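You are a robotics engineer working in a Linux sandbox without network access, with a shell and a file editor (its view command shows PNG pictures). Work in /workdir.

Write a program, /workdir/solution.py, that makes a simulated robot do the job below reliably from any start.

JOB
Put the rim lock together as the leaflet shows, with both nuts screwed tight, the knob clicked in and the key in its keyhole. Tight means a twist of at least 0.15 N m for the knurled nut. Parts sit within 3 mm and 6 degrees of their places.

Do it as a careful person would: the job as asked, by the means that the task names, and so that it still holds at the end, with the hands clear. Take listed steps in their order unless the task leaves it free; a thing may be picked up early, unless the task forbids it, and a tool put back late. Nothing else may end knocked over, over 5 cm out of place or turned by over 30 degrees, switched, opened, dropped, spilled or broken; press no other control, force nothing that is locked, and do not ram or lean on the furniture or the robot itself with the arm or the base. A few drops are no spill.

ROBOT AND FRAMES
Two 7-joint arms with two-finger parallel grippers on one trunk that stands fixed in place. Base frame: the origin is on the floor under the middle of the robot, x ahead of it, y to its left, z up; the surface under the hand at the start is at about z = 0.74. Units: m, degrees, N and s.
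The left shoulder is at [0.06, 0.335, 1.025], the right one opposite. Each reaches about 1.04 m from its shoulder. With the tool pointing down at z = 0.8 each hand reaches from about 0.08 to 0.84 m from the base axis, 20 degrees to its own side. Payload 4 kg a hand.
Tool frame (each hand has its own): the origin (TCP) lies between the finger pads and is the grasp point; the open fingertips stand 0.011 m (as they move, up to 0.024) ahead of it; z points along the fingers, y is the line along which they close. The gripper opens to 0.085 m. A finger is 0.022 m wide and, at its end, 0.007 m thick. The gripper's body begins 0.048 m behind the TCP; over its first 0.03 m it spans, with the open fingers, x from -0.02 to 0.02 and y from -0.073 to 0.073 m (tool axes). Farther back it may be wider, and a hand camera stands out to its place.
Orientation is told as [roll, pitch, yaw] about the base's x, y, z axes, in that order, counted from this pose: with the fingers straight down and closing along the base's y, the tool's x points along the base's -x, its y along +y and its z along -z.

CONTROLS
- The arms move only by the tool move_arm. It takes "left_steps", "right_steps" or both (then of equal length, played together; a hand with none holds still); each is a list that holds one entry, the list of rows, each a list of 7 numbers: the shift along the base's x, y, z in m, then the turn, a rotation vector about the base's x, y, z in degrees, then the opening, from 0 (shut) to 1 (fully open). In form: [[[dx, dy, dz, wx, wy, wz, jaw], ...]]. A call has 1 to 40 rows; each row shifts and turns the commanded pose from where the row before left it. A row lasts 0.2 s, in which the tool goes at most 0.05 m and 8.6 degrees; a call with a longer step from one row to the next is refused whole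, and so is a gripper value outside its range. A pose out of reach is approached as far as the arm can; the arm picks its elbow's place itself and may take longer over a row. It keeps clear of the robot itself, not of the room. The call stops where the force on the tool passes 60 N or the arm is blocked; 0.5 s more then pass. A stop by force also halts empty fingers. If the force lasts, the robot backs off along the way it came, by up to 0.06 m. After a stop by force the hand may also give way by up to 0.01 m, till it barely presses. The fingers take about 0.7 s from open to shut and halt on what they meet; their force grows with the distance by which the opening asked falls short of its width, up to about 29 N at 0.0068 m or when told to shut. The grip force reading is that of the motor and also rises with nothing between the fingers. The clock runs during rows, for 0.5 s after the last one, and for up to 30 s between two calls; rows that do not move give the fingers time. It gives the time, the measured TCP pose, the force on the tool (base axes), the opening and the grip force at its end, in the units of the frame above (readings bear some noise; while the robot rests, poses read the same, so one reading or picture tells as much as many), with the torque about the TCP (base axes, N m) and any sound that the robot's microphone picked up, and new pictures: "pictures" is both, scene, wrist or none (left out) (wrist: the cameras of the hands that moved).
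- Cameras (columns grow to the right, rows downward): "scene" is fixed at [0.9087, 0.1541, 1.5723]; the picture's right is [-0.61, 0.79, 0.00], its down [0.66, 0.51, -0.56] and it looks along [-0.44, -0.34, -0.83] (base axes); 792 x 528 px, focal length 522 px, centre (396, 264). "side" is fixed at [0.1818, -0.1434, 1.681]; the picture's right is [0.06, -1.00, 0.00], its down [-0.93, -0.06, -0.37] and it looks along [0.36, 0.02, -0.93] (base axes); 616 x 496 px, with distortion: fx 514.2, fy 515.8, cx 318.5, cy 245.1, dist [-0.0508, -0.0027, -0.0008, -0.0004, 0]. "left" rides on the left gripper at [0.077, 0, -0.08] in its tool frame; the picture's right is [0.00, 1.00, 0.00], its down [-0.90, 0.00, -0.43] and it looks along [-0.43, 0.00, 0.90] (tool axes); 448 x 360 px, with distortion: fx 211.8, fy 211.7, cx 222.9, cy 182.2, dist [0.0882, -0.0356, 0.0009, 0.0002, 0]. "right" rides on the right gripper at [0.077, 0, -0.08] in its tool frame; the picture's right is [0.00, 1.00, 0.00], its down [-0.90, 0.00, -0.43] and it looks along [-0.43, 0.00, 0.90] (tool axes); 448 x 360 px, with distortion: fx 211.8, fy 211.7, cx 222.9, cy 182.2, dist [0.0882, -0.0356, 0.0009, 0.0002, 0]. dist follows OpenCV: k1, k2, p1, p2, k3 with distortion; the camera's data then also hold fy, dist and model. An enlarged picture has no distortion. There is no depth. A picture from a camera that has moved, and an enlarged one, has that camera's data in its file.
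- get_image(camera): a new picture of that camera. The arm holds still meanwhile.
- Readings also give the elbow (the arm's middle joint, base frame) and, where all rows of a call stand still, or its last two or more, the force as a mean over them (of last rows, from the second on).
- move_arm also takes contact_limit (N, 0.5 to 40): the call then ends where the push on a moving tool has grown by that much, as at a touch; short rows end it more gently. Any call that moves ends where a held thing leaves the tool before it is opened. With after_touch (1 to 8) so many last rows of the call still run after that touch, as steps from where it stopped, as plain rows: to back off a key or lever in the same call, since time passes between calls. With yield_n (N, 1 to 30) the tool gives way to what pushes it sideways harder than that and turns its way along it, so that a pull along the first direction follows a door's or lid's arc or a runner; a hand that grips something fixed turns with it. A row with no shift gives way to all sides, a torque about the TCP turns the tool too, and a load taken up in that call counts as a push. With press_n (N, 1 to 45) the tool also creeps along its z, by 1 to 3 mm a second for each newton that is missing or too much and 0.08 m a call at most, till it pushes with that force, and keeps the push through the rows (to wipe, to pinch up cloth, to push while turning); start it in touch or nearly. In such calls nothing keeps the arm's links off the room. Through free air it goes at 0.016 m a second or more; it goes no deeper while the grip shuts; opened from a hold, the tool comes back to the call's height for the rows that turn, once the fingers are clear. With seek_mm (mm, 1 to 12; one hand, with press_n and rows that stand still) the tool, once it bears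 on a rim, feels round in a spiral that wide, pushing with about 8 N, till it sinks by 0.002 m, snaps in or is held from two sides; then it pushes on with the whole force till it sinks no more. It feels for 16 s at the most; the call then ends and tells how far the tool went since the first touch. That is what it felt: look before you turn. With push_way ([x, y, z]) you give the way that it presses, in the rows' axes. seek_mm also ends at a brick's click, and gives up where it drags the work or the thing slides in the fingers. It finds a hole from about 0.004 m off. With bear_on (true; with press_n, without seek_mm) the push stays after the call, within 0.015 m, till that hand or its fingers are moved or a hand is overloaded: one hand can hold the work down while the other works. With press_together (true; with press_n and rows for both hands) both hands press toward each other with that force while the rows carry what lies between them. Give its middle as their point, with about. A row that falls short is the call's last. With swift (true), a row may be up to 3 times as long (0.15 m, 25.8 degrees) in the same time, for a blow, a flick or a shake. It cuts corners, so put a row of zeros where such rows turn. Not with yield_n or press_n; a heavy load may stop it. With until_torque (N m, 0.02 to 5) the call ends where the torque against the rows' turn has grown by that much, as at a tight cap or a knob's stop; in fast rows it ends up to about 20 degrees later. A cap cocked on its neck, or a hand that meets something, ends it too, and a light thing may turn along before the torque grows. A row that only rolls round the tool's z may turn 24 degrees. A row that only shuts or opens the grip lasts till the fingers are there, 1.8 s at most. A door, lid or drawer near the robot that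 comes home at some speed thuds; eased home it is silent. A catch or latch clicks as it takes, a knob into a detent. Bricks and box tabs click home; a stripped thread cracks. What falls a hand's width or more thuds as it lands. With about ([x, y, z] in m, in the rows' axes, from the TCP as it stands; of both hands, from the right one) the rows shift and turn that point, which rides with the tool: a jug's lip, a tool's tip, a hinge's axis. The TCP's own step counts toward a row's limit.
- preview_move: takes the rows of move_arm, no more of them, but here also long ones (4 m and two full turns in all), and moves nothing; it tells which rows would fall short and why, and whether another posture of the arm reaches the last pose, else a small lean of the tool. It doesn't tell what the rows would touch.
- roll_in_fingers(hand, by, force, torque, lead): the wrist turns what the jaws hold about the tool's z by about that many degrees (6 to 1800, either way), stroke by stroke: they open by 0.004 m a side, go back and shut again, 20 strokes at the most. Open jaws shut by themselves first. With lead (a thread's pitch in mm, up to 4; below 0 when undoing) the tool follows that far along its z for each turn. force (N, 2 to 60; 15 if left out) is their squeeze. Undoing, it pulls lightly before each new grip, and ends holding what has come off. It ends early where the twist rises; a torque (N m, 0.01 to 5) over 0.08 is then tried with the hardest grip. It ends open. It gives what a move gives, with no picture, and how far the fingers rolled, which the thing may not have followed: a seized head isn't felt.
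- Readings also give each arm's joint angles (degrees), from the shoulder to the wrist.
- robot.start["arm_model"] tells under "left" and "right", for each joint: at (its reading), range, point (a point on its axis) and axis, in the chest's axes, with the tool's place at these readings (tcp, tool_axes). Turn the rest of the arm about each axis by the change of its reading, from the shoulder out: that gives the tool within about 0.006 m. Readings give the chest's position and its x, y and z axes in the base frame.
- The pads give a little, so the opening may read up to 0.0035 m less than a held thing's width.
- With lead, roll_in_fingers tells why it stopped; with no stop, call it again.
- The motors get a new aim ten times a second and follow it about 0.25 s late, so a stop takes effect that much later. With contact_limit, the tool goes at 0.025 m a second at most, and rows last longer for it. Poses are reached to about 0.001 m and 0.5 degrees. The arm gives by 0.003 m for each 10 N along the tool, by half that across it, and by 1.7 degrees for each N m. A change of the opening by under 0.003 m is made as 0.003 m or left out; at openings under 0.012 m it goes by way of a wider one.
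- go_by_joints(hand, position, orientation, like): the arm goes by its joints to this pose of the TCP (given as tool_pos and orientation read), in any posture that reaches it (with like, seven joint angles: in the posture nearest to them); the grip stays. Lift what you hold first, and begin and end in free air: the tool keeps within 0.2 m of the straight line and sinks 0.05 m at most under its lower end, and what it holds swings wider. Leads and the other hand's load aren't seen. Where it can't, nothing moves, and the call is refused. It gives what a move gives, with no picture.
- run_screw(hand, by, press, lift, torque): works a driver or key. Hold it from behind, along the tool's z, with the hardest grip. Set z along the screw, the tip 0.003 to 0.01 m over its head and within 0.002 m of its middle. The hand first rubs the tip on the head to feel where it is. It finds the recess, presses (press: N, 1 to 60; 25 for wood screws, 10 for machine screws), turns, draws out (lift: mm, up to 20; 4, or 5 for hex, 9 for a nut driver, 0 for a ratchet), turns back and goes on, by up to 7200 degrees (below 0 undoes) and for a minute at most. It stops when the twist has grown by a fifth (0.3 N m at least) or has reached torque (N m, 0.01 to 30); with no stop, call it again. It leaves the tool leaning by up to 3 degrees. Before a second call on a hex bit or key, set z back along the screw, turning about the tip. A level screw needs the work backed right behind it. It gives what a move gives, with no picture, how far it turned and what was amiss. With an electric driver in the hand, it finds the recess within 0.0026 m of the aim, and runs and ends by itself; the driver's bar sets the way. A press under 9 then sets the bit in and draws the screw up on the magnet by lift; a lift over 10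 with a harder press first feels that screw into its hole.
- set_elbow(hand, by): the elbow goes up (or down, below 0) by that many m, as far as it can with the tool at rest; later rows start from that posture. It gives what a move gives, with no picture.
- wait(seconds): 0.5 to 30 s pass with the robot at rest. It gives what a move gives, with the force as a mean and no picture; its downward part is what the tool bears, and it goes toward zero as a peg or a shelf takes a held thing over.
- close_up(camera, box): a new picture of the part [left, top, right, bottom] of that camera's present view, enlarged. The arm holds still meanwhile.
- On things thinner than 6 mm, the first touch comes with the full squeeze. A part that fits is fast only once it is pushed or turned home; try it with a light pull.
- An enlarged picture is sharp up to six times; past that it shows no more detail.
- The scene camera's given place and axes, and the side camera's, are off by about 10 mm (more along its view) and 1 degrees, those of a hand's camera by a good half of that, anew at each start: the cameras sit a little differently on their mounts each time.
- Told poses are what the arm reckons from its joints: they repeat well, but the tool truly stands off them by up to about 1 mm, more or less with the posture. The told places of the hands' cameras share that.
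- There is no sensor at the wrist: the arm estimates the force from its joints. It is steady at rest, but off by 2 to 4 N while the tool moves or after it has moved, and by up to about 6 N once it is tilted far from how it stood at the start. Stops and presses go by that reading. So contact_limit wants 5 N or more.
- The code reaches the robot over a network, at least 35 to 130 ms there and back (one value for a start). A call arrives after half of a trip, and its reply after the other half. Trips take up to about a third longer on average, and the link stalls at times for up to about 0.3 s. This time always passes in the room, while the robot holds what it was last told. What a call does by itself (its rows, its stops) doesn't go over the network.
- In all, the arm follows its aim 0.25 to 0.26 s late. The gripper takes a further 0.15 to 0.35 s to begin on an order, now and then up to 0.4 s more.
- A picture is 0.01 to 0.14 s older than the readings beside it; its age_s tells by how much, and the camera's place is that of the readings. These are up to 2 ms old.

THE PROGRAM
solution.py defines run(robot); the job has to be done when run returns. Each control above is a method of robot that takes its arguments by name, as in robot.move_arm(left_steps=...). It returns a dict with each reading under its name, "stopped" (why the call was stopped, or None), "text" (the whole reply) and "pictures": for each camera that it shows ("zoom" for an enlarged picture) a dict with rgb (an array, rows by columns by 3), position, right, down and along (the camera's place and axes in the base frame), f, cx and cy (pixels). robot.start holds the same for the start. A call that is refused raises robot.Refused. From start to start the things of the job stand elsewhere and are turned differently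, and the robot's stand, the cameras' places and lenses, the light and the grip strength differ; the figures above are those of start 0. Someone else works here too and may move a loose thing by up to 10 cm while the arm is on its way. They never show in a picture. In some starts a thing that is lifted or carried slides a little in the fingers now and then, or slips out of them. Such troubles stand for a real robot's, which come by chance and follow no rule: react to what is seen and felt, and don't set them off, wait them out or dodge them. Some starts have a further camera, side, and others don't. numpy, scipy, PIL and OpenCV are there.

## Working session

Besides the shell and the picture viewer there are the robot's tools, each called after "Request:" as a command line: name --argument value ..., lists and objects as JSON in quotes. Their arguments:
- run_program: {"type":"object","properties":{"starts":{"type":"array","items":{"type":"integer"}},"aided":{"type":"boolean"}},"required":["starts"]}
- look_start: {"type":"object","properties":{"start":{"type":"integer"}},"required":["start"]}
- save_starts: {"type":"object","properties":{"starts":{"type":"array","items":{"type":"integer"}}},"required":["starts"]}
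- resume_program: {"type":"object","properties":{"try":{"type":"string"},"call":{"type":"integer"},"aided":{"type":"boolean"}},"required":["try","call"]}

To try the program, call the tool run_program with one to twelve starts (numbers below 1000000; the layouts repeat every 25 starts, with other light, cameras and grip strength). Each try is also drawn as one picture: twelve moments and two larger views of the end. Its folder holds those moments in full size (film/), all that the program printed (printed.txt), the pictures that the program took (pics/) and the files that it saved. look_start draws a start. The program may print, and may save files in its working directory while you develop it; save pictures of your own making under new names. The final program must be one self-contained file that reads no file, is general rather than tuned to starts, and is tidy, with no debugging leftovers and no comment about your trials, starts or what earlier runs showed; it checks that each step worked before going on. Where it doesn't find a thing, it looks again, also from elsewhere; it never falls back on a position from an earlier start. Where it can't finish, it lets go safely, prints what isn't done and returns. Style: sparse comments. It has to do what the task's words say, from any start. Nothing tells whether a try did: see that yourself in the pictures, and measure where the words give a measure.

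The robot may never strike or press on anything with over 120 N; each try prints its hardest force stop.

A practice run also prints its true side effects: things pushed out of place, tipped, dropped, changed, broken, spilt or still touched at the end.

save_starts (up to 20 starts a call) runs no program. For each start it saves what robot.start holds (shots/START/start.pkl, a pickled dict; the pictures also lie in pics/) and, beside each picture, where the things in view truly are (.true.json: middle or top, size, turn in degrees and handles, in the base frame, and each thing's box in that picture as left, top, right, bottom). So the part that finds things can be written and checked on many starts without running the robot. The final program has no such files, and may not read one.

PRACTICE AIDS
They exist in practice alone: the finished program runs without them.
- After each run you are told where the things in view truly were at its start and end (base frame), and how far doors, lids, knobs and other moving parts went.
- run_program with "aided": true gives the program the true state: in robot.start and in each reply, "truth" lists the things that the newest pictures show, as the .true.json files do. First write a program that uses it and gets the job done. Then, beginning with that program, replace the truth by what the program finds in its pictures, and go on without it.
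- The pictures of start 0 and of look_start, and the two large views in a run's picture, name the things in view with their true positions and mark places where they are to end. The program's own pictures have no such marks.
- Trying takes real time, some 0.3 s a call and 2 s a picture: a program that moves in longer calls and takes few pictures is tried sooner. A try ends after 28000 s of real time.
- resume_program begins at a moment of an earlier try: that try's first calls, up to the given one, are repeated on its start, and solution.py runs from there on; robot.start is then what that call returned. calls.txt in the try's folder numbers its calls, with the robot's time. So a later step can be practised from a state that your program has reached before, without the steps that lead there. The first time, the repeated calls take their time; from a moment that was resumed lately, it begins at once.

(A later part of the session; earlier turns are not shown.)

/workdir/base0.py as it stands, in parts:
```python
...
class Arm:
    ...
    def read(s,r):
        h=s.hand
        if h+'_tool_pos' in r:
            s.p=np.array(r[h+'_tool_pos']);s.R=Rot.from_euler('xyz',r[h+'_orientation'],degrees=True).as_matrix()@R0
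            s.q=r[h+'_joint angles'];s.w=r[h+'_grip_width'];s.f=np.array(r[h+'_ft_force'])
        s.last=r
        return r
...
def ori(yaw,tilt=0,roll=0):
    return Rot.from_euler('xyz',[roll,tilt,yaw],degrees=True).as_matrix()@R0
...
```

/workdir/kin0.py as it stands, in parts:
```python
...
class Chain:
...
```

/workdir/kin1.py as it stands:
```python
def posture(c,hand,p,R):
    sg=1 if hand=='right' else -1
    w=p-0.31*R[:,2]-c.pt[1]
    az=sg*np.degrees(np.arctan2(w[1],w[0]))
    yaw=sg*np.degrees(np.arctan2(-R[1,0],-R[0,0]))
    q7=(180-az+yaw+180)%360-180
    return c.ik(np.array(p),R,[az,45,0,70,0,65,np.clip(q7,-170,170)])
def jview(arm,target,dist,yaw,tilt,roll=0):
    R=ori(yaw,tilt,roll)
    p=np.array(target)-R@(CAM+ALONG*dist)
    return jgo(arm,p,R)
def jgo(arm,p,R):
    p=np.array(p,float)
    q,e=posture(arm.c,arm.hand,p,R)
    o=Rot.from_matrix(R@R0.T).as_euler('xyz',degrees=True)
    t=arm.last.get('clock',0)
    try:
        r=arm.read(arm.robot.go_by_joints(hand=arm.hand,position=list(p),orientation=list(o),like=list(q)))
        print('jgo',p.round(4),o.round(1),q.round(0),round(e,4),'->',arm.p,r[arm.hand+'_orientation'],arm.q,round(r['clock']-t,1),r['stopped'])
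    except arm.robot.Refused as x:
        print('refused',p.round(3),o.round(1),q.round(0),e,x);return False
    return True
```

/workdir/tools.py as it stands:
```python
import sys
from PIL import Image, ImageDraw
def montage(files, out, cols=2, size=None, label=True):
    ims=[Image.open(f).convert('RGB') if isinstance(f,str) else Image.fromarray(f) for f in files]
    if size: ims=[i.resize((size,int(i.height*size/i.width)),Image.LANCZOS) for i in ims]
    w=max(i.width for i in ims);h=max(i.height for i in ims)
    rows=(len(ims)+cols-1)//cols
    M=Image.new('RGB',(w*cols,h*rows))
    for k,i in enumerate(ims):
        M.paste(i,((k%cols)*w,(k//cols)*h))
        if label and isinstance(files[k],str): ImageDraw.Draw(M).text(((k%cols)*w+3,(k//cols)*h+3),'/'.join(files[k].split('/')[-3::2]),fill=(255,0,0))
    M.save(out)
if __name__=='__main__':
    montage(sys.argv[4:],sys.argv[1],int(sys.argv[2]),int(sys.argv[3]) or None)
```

View /workdir/tmp/m.png

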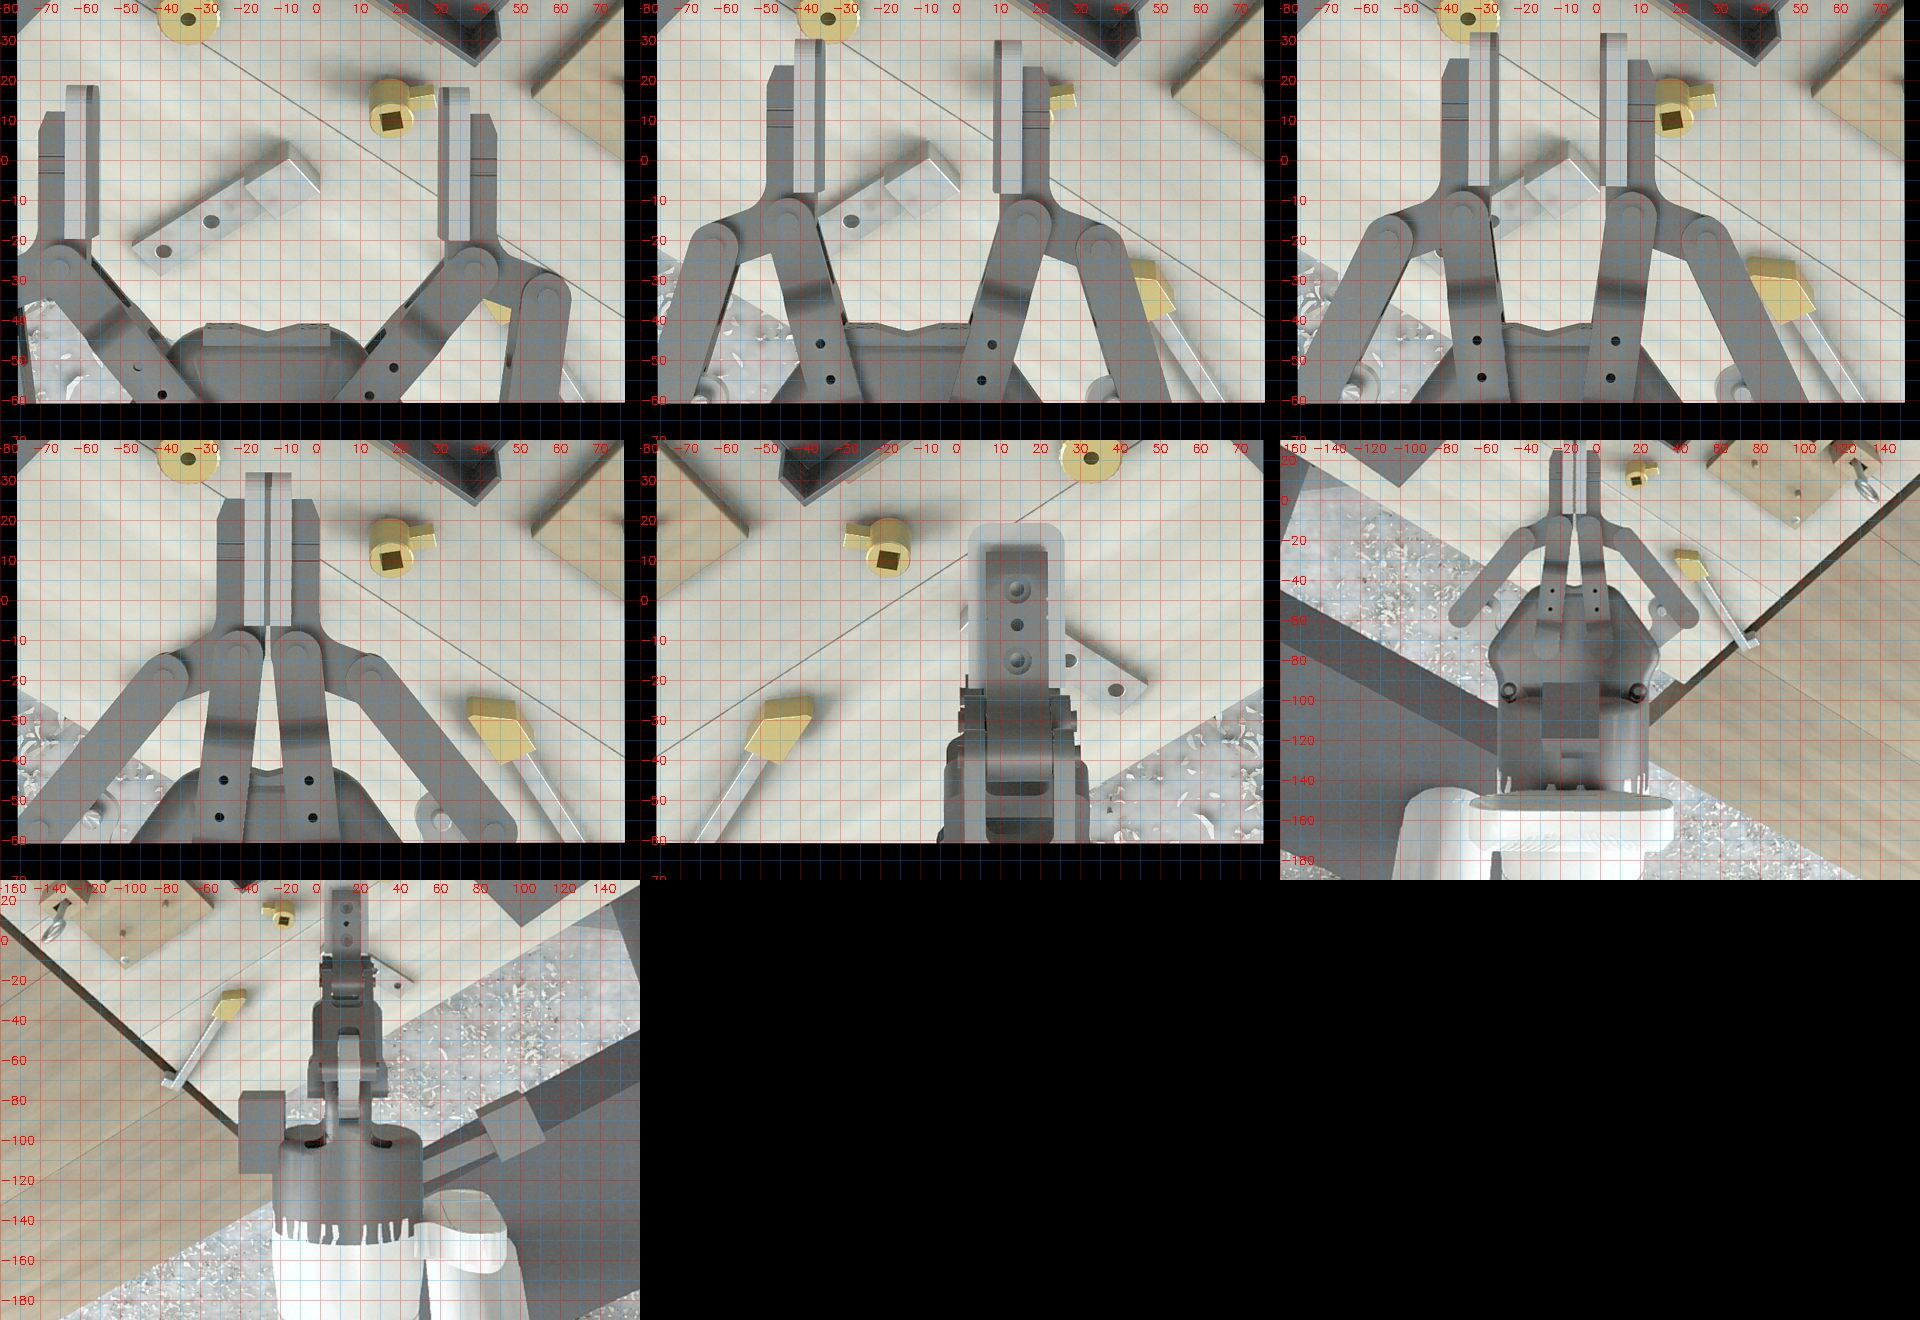

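View /workdir/tmp/m2.png

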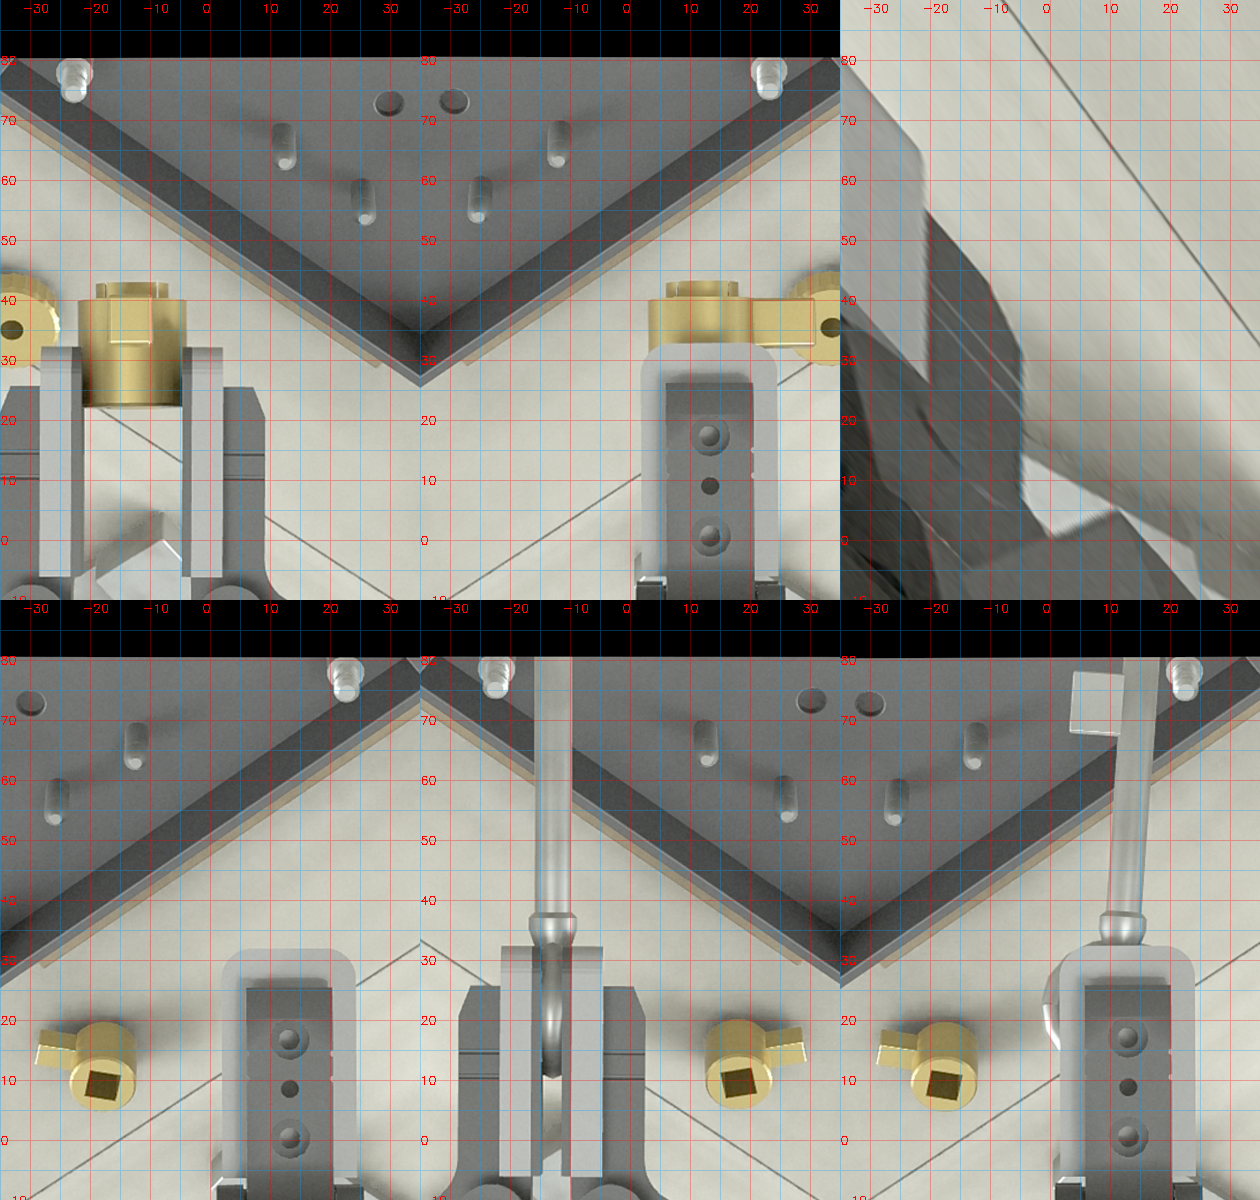

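View /workdir/tmp/m3.png

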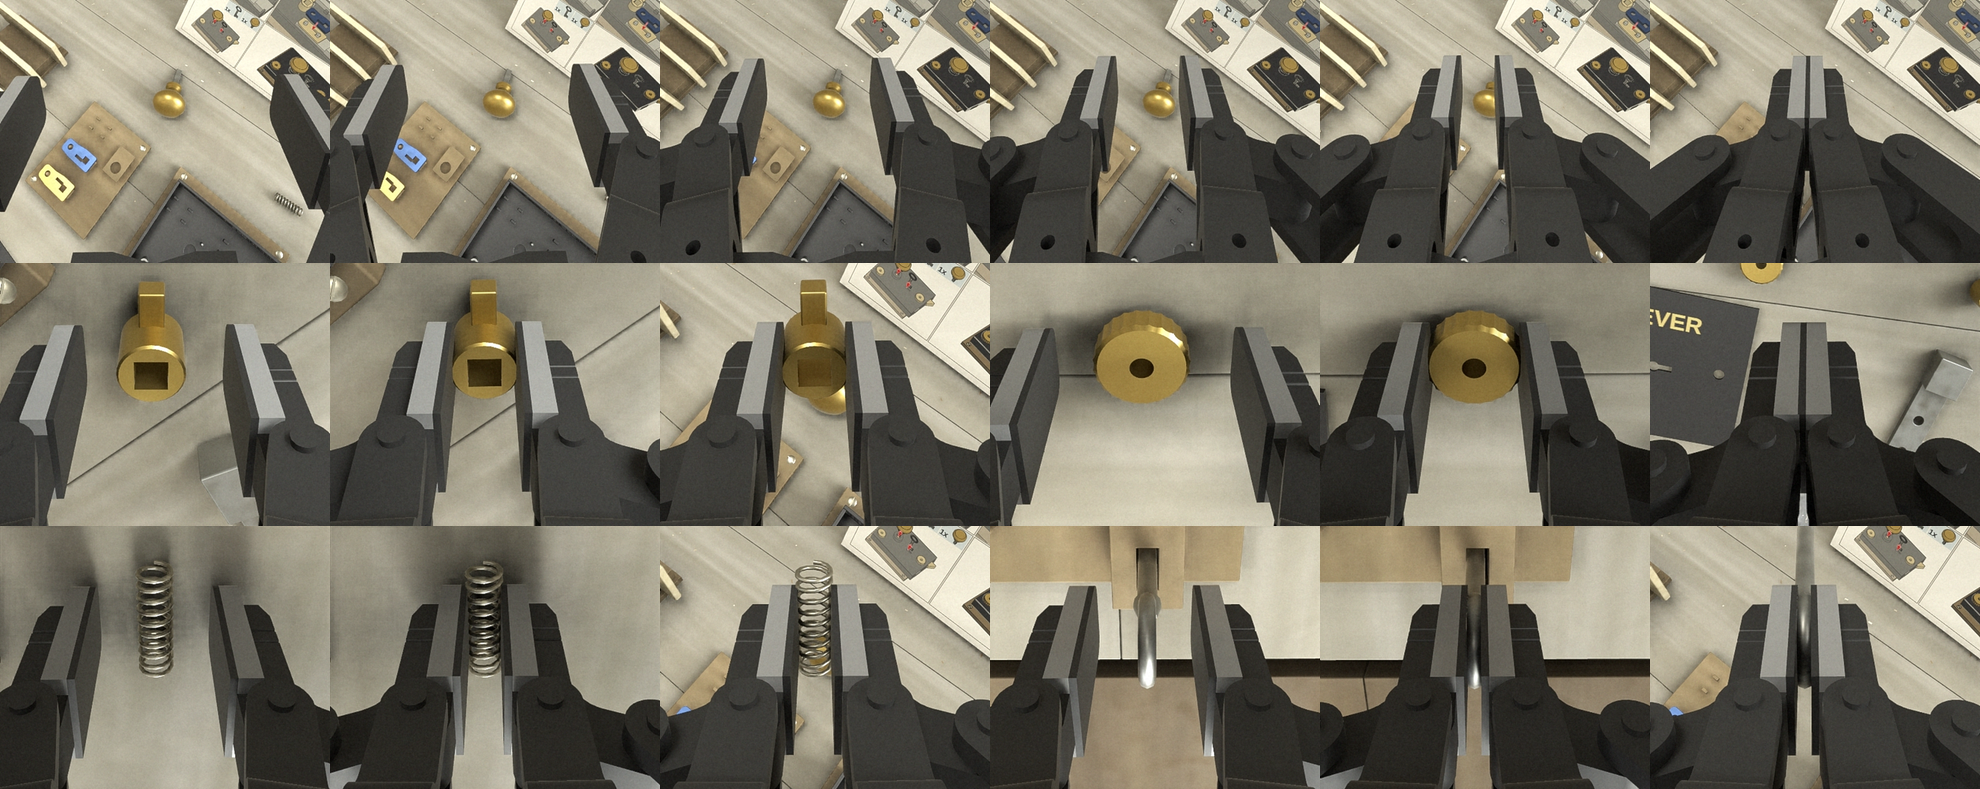

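```bash
cd /workdir; sed -n 48,62p runs/006_start0/calls.txt
cat base0.py kin0.py kin1.py | sed "s/        print('jgo'.*/        pass/" > solution.py; cat >> solution.py <<'EOF'
def run(robot):
    L=Arm(robot,'left');A=Arm(robot,'right')
    for a in (L,A):a.c=Chain(robot.start,a.hand)
    jgo(L,[0.25,0.6,1.08],ori(-90))
    jgo(A,A.p,ori(-90))
    p0=np.array([0.55,-0.25,0.85]);jgo(A,p0,ori(-90))
    def mv(rows,**k):
        t=A.last['clock']
        r=A.read(robot.move_arm(right_steps=[[list(np.array(x[:3])/1000)+list(x[3:6] if len(x)>3 else [0,0,0])+[A.jaw] for x in rows]],pictures='none',**k))
        print(rows[0],len(rows),k,((A.p-p0)*1000).round(1),r['right_orientation'],A.f,A.w,r['stopped'],round(r['clock']-t,1));return r
    print((A.p-p0)*1000)
    mv([[0,0,0]]);mv([[0,0,0]]*3)
    for d in ([0.3,0,0],[0.3,0,0],[0.3,0,0],[-0.3,0,0],[-0.3,0,0],[-0.3,0,0],[0,.3,0],[0,.3,0],[0,.3,0],[0,-.3,0],[0,-.3,0],[0,-.3,0],[0,0,0,0,0,.3],[0,0,0,0,0,.3],[0,0,0,0,0,-.6],[0,0,-10],[0,0,-10],[0,0,20],[30,0,0],[-30,0,0]):mv([d])
    A.jaw=0.1
    mv([[0,0,-20]]*3)
    mv([[0,0,-2]]*20,contact_limit=6)
    print(A.last['text'])
    mv([[0,0,0]]*3);mv([[0,0,-1]]);mv([[0,0,-1]]);mv([[0,0,1]]);mv([[0,0,1]]);mv([[0,0,1]]);mv([[0,0,5]])
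    mv([[0,0,-1]]*10,contact_limit=5)
    mv([[0,0,5]])
    mv([[0,0,0]]*3,press_n=8);mv([[0,0,0]]*10,press_n=8);mv([[0,0,0]]*3)
    mv([[0,0,20]])
    for j in (0.3,0.28,0.25,0.2,0.18,0.15,0.12,0.1,0.05,0.1,0.15,0.2,0.6,0.7):
        A.jaw=j;print(j,end=' ');mv([[0,0,0]])
EOF
```

```text
48 81.4 s go_by_joints
49 81.5 s close_up
50 91.2 s go_by_joints
51 92.4 s move_arm
52 93.4 s move_arm
53 95.4 s move_arm
54 96.9 s move_arm
55 99.2 s go_by_joints
56 101.0 s move_arm
57 102.2 s move_arm
58 103.1 s move_arm
59 103.2 s close_up
60 105.6 s move_arm
61 105.7 s close_up
62 107.2 s move_arm
```

Request:
run_program --starts '[0]'

```text
start 0: the program ran to its end; ended at 73 s after 54 calls; force stops 0; side effects: none; picture: runs/007_start0/film.png
truly, at the start (base frame, m): latch bolt middle [0.448, -0.353, 0.747], turned 67.0 degrees; latch spring middle [0.717, -0.184, 0.745], turned 94.0 degrees; follower middle [0.512, -0.215, 0.75], turned -131.0 degrees; dead bolt middle [0.42, -0.192, 0.747], turned -15.0 degrees; brass lever middle [0.569, 0.051, 0.759], turned -90.0 degrees; blued lever middle [0.607, 0.051, 0.759], turned -90.0 degrees; lock cover middle [0.429, 0.002, 0.747], turned -94.0 degrees; door key middle [0.633, -0.333, 0.784], turned -90.0 degrees; knurled nut middle [0.492, -0.121, 0.746], turned -84.0 degrees; knurled nut middle [0.731, -0.323, 0.746], turned 116.0 degrees; door knob middle [0.745, 0.007, 0.755], turned -20.0 degrees; door board middle [0.562, 0.22, 0.781], turned -90.0 degrees; door board middle [0.602, 0.22, 0.781], turned -90.0 degrees; oak peg middle [0.47, 0.183, 0.767], turned -90.0 degrees; oak peg middle [0.47, 0.221, 0.767], turned -90.0 degrees; door board middle [0.642, 0.22, 0.781], turned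 -90.0 degrees
truly, at the end (base frame, m): latch bolt middle [0.448, -0.353, 0.747], turned 67.0 degrees; latch spring middle [0.717, -0.184, 0.745], turned 94.0 degrees; follower middle [0.512, -0.215, 0.75], turned -131.0 degrees; dead bolt middle [0.42, -0.192, 0.747], turned -15.0 degrees; brass lever middle [0.569, 0.051, 0.759], turned -90.0 degrees; blued lever middle [0.607, 0.051, 0.759], turned -90.0 degrees; lock cover middle [0.429, 0.002, 0.747], turned -94.0 degrees; door key middle [0.633, -0.333, 0.784], turned -90.0 degrees; knurled nut middle [0.492, -0.121, 0.746], turned -84.0 degrees; knurled nut middle [0.731, -0.323, 0.746], turned 116.0 degrees; door knob middle [0.745, 0.007, 0.755], turned -20.0 degrees; lock leaflet middle [0.911, -0.152, 0.873], turned -94.0 degrees; door stile middle [0.427, 0.54, 0.76], turned -90.0 degrees; door stile middle [0.487, 0.54, 0.76], turned -90.0 degrees; oak peg middle [0.47, 0.183, 0.767], turned -90.0 degrees
 -77.9] [0.1, 0.1, -90.0] [ 2.1 -0.6  1.4] 0.0097 None 1.2
[0, 0, -1] 1 {} [  0.4  -0.3 -77.9] [0.1, 0.1, -90.0] [ 1.6 -0.7  3.7] 0.0097 None 0.8
[0, 0, -1] 1 {} [  0.4  -0.2 -78. ] [0.2, 0.1, -90.0] [ 1.  -0.8  5.7] 0.0097 None 0.7
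[0, 0, 1] 1 {} [  0.4  -0.3 -77.9] [0.1, 0.1, -90.0] [ 1.4 -0.8  4.2] 0.0097 None 0.8
[0, 0, 1] 1 {} [  0.3  -0.3 -77.9] [0.1, 0.1, -90.0] [ 2.1 -0.6  1.8] 0.0097 None 0.8
[0, 0, 1] 1 {} [  0.3  -0.2 -77. ] [0.1, 0.1, -90.0] [ 1.8 -0.8  1.3] 0.0097 None 0.8
[0, 0, 5] 1 {} [ -0.2  -0.5 -71.8] [0.1, 0.1, -90.0] [1.1 0.5 0.8] 0.0097 None 0.8
[0, 0, -1] 10 {'contact_limit': 5} [  0.1  -0.1 -77.9] [0.1, 0.1, -90.0] [0.6 0.4 3.3] 0.0097 stopped in row 9 (right hand): the force on the tool changed by as much as was asked; the commanded pose now lies on the row's line, as far along as the tool got 2.3
[0, 0, 5] 1 {} [  0.1  -0.1 -72.6] [0.1, 0.1, -90.0] [1.2 0.5 1.4] 0.0097 None 0.8
[0, 0, 0] 3 {'press_n': 8} [  0.4  -0.1 -78. ] [0.1, 0.1, -90.0] [1.4 0.3 2.8] 0.0097 None 1.2
[0, 0, 0] 10 {'press_n': 8} [  0.8   0.1 -78.2] [0.2, 0.0, -90.0] [1.4 0.1 8.5] 0.0076 None 3.1
[0, 0, 0] 3 {} [  0.8   0.1 -78.2] [0.2, 0.0, -90.1] [1.3 0.1 8.3] 0.0076 None 1.2
[0, 0, 20] 1 {} [ -0.4  -0.3 -62.3] [0.2, 0.0, -90.1] [1.6 0.4 0.4] 0.0076 None 0.8
0.3 [0, 0, 0] 1 {} [  0.1  -0.2 -62. ] [0.3, 0.0, -90.1] [1.8 0.3 0.5] 0.0256 None 1.1
0.28 [0, 0, 0] 1 {} [  0.1  -0.1 -61.9] [0.3, 0.0, -90.1] [1.9 0.3 0.5] 0.0229 None 1.3
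0.25 [0, 0, 0] 1 {} [  0.1  -0.2 -61.9] [0.3, 0.0, -90.1] [1.9 0.2 0.5] 0.0229 None 0.8
0.2 [0, 0, 0] 1 {} [  0.1  -0.1 -61.9] [0.3, 0.0, -90.1] [1.9 0.2 0.5] 0.0168 None 1.2
0.18 [0, 0, 0] 1 {} [  0.1  -0.1 -61.9] [0.3, 0.0, -90.1] [1.9 0.3 0.5] 0.0168 None 0.8
0.15 [0, 0, 0] 1 {} [  0.2  -0.2 -61.9] [0.3, 0.0, -90.1] [1.9 0.3 0.5] 0.0128 None 1.3
0.12 [0, 0, 0] 1 {} [  0.1  -0.1 -61.9] [0.3, 0.0, -90.1] [1.9 0.3 0.5] 0.0105 None 1.2
0.1 [0, 0, 0] 1 {} [  0.1  -0.2 -61.9] [0.3, 0.0, -90.1] [1.9 0.3 0.4] 0.0088 None 1.7
0.05 [0, 0, 0] 1 {} [  0.1  -0.1 -61.9] [0.3, 0.0, -90.1] [1.9 0.3 0.4] 0.0048 None 1.6
0.1 [0, 0, 0] 1 {} [  0.1  -0.1 -61.9] [0.3, 0.0, -90.1] [1.9 0.3 0.4] 0.0076 None 1.2
0.15 [0, 0, 0] 1 {} [  0.1  -0.2 -61.9] [0.3, 0.0, -90.1] [1.9 0.3 0.4] 0.0128 None 1.0
0.2 [0, 0, 0] 1 {} [  0.1  -0.1 -61.9] [0.3, 0.0, -90.1] [1.8 0.3 0.4] 0.0168 None 1.2
0.6 [0, 0, 0] 1 {} [  0.1  -0.2 -61.9] [0.3, 0.0, -90.1] [1.9 0.3 0.4] 0.0517 None 1.2
0.7 [0, 0, 0] 1 {} [  0.1  -0.1 -61.9] [0.3, 0.0, -90.1] [1.9 0.3 0.3] 0.0596 None 1.2
```

```bash
cd /workdir; grep -v "^left\|^chest" runs/007*/printed.txt | head -40
```

```text
[-0.4  0.2  0.1]
[0, 0, 0] 1 {} [-0.4  0.   0.4] [0.1, 0.1, -90.0] [ 1.1 -0.4  0.9] 0.0853 None 0.8
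[0, 0, 0] 3 {} [-0.4  0.   0.3] [0.1, 0.1, -90.0] [ 1.1 -0.5  1. ] 0.0853 None 1.1
[0.3, 0, 0] 1 {} [ 1.1 -0.4  0.1] [0.1, 0.1, -90.0] [ 1.4 -0.7  0.6] 0.0853 None 0.8
[0.3, 0, 0] 1 {} [ 0.9 -0.4  0. ] [0.1, 0.1, -90.0] [ 1.3 -0.7  0.6] 0.0853 None 0.8
[0.3, 0, 0] 1 {} [ 1.  -0.4  0.1] [0.1, 0.1, -90.0] [ 1.3 -0.7  0.6] 0.0853 None 0.8
[-0.3, 0, 0] 1 {} [ 1.  -0.4  0.1] [0.1, 0.1, -90.0] [ 1.3 -0.7  0.6] 0.0853 None 0.8
[-0.3, 0, 0] 1 {} [ 1.  -0.4  0.1] [0.1, 0.1, -90.0] [ 1.3 -0.6  0.6] 0.0853 None 0.8
[-0.3, 0, 0] 1 {} [0.2 0.  0.3] [0.2, 0.1, -90.0] [1.7 0.  1.1] 0.0853 None 0.8
[0, 0.3, 0] 1 {} [ 0.1 -0.2 -0.1] [0.1, 0.1, -90.0] [1.3 0.  0.8] 0.0853 None 0.7
[0, 0.3, 0] 1 {} [ 0.1 -0.2 -0.1] [0.1, 0.1, -90.0] [1.3 0.1 0.7] 0.0853 None 0.8
[0, 0.3, 0] 1 {} [0.1 1.3 0. ] [0.1, 0.1, -90.0] [ 1.  -0.5  0.6] 0.0853 None 0.8
[0, -0.3, 0] 1 {} [ 0.   1.2 -0.1] [0.1, 0.1, -90.0] [ 1.1 -0.5  0.7] 0.0853 None 0.8
[0, -0.3, 0] 1 {} [-0.2 -0.3  0. ] [0.1, 0.1, -90.0] [ 1.7 -0.1  0.6] 0.0853 None 0.8
[0, -0.3, 0] 1 {} [-0.1 -0.2  0.1] [0.1, 0.1, -90.0] [ 1.8 -0.1  0.6] 0.0853 None 0.8
[0, 0, 0, 0, 0, 0.3] 1 {} [-0.2 -0.2  0. ] [0.1, 0.1, -90.0] [ 1.8 -0.1  0.6] 0.0853 None 0.8
[0, 0, 0, 0, 0, 0.3] 1 {} [-0.1 -0.2  0.1] [0.1, 0.1, -89.5] [1.4 0.2 0.8] 0.0853 None 0.7
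[0, 0, 0, 0, 0, -0.6] 1 {} [-0.2 -0.1  0. ] [0.1, 0.1, -90.0] [1.8 0.2 0.5] 0.0853 None 0.8
[0, 0, -10] 1 {} [ -0.3  -0.1 -10.2] [0.1, 0.1, -90.0] [-0.1  0.   1. ] 0.0853 None 0.8
[0, 0, -10] 1 {} [ -0.6  -0.2 -20.2] [0.1, 0.1, -90.0] [ 0.7 -0.3  2.2] 0.0853 None 0.8
[0, 0, 20] 1 {} [-0.6  0.1 -0.3] [0.2, 0.1, -90.0] [0.7 0.7 0.2] 0.0853 None 0.8
[30, 0, 0] 1 {} [30.5 -0.2  0.5] [0.0, 0.1, -90.0] [ 0.8 -0.1  1.7] 0.0853 None 0.8
[-30, 0, 0] 1 {} [-0.2  0.2  0.6] [0.3, 0.1, -90.0] [ 0.3 -0.1  1.2] 0.0853 None 0.7
[0, 0, -20] 3 {} [ -0.4   0.  -59.8] [0.1, 0.1, -90.0] [0.9 0.1 0.6] 0.0097 None 1.7
[0, 0, -2] 20 {'contact_limit': 6} [  0.3  -0.3 -77.9] [0.1, 0.1, -90.0] [ 1.9 -0.5  1.9] 0.0097 stopped in row 12 (right hand): the force on the tool changed by as much as was asked; the commanded pose now lies on the row's line, as far along as the tool got 3.0
clock: 40.5
right_tool_pos: [0.5503, -0.2503, 0.7721]
right_orientation: [0.1, 0.1, -90.0]
right_ft_force: [1.9, -0.5, 1.9]
right_torque: [0.02, 0.27, 0.12]
right_grip_width: 0.0097
right_grip_force: 0.0
right_joint angles: [8.2, 44.7, -1.2, 95.7, 1.2, 39.5, 80.0]
right_elbow: [0.3539, -0.2929, 1.324]
right joints allow a turn about the tool's z of: [310.0, -140.0]
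stopped in row 12 (right hand): the force on the tool changed by as much as was asked; the commanded pose now lies on the row's line, as far along as the tool got
[0, 0, 0] 3 {} [  0.3  -0.3 -77.9] [0.1, 0.1, -90.0] [ 2.1 -0.6  1.4] 0.0097 None 1.2
[0, 0, -1] 1 {} [  0.4  -0.3 -77.9] [0.1, 0.1, -90.0] [ 1.6 -0.7  3.7] 0.0097 None 0.8
[0, 0, -1] 1 {} [  0.4  -0.2 -78. ] [0.2, 0.1, -90.0] [ 1.  -0.8  5.7] 0.0097 None 0.7
[0, 0, 1] 1 {} [  0.4  -0.3 -77.9] [0.1, 0.1, -90.0] [ 1.4 -0.8  4.2] 0.0097 None 0.8
```

```bash
cd /workdir; ls -la . src data shots | head -80
```

```text
.:
total 80
drwxr-xr-x  9 agent agent 4096 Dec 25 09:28 .
drwxr-xr-x 22 root  root  4096 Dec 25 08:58 ..
-rw-r--r--  1 agent agent 1631 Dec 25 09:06 base0.py
drwxr-xr-x  2 agent agent 4096 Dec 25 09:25 data
-rw-r--r--  1 agent agent 5300 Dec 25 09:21 dev.py
-rw-r--r--  1 agent agent 1365 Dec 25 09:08 kin0.py
-rw-r--r--  1 agent agent  973 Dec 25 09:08 kin1.py
drwxr-xr-x  2 agent agent 4096 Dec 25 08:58 pics
-rwxr-xr-x  1 agent agent   75 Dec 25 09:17 py
drwxr-xr-x  8 agent agent 4096 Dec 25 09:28 runs
drwxr-xr-x 14 agent agent 4096 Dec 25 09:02 shots
-rw-r--r--  1 agent agent 5178 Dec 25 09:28 solution.py
drwxr-xr-x  2 agent agent 4096 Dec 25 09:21 src
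drwxr-xr-x  3 agent agent 4096 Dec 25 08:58 start0
drwxr-xr-x  2 agent agent 4096 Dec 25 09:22 tmp
-rw-r--r--  1 agent agent  770 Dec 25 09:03 tools.py
-rw-r--r--  1 agent agent  927 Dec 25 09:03 truths.py

data:
total 700672
drwxr-xr-x 2 agent agent      4096 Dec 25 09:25 .
drwxr-xr-x 9 agent agent      4096 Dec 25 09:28 ..
-rw-r--r-- 1 agent agent  50110631 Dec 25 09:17 d005.pkl
-rw-r--r-- 1 agent agent  36281997 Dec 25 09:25 d006.pkl
-rw-r--r-- 1 agent agent       256 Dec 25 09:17 delta0.npy
-rw-r--r-- 1 agent agent 315524938 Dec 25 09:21 items.pkl
-rw-r--r-- 1 agent agent 315534044 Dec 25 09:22 items2.pkl
-rw-r--r-- 1 agent agent       256 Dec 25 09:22 mount0.npy

shots:
total 56
drwxr-xr-x 14 agent agent 4096 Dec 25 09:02 .
drwxr-xr-x  9 agent agent 4096 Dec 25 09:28 ..
drwxr-xr-x  3 agent agent 4096 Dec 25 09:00 0
drwxr-xr-x  3 agent agent 4096 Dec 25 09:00 1
drwxr-xr-x  3 agent agent 4096 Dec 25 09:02 10
drwxr-xr-x  3 agent agent 4096 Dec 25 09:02 11
drwxr-xr-x  3 agent agent 4096 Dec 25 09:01 2
drwxr-xr-x  3 agent agent 4096 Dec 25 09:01 3
drwxr-xr-x  3 agent agent 4096 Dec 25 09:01 4
drwxr-xr-x  3 agent agent 4096 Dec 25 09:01 5
drwxr-xr-x  3 agent agent 4096 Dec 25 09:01 6
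drwxr-xr-x  3 agent agent 4096 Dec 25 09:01 7
drwxr-xr-x  3 agent agent 4096 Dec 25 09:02 8
drwxr-xr-x  3 agent agent 4096 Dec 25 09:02 9

src:
total 28
drwxr-xr-x 2 agent agent 4096 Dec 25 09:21 .
drwxr-xr-x 9 agent agent 4096 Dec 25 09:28 ..
-rw-r--r-- 1 agent agent 1556 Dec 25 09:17 a_geom.py
-rw-r--r-- 1 agent agent 6191 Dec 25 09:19 b_mesh.py
-rw-r--r-- 1 agent agent 6980 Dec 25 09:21 d_fit.py
```

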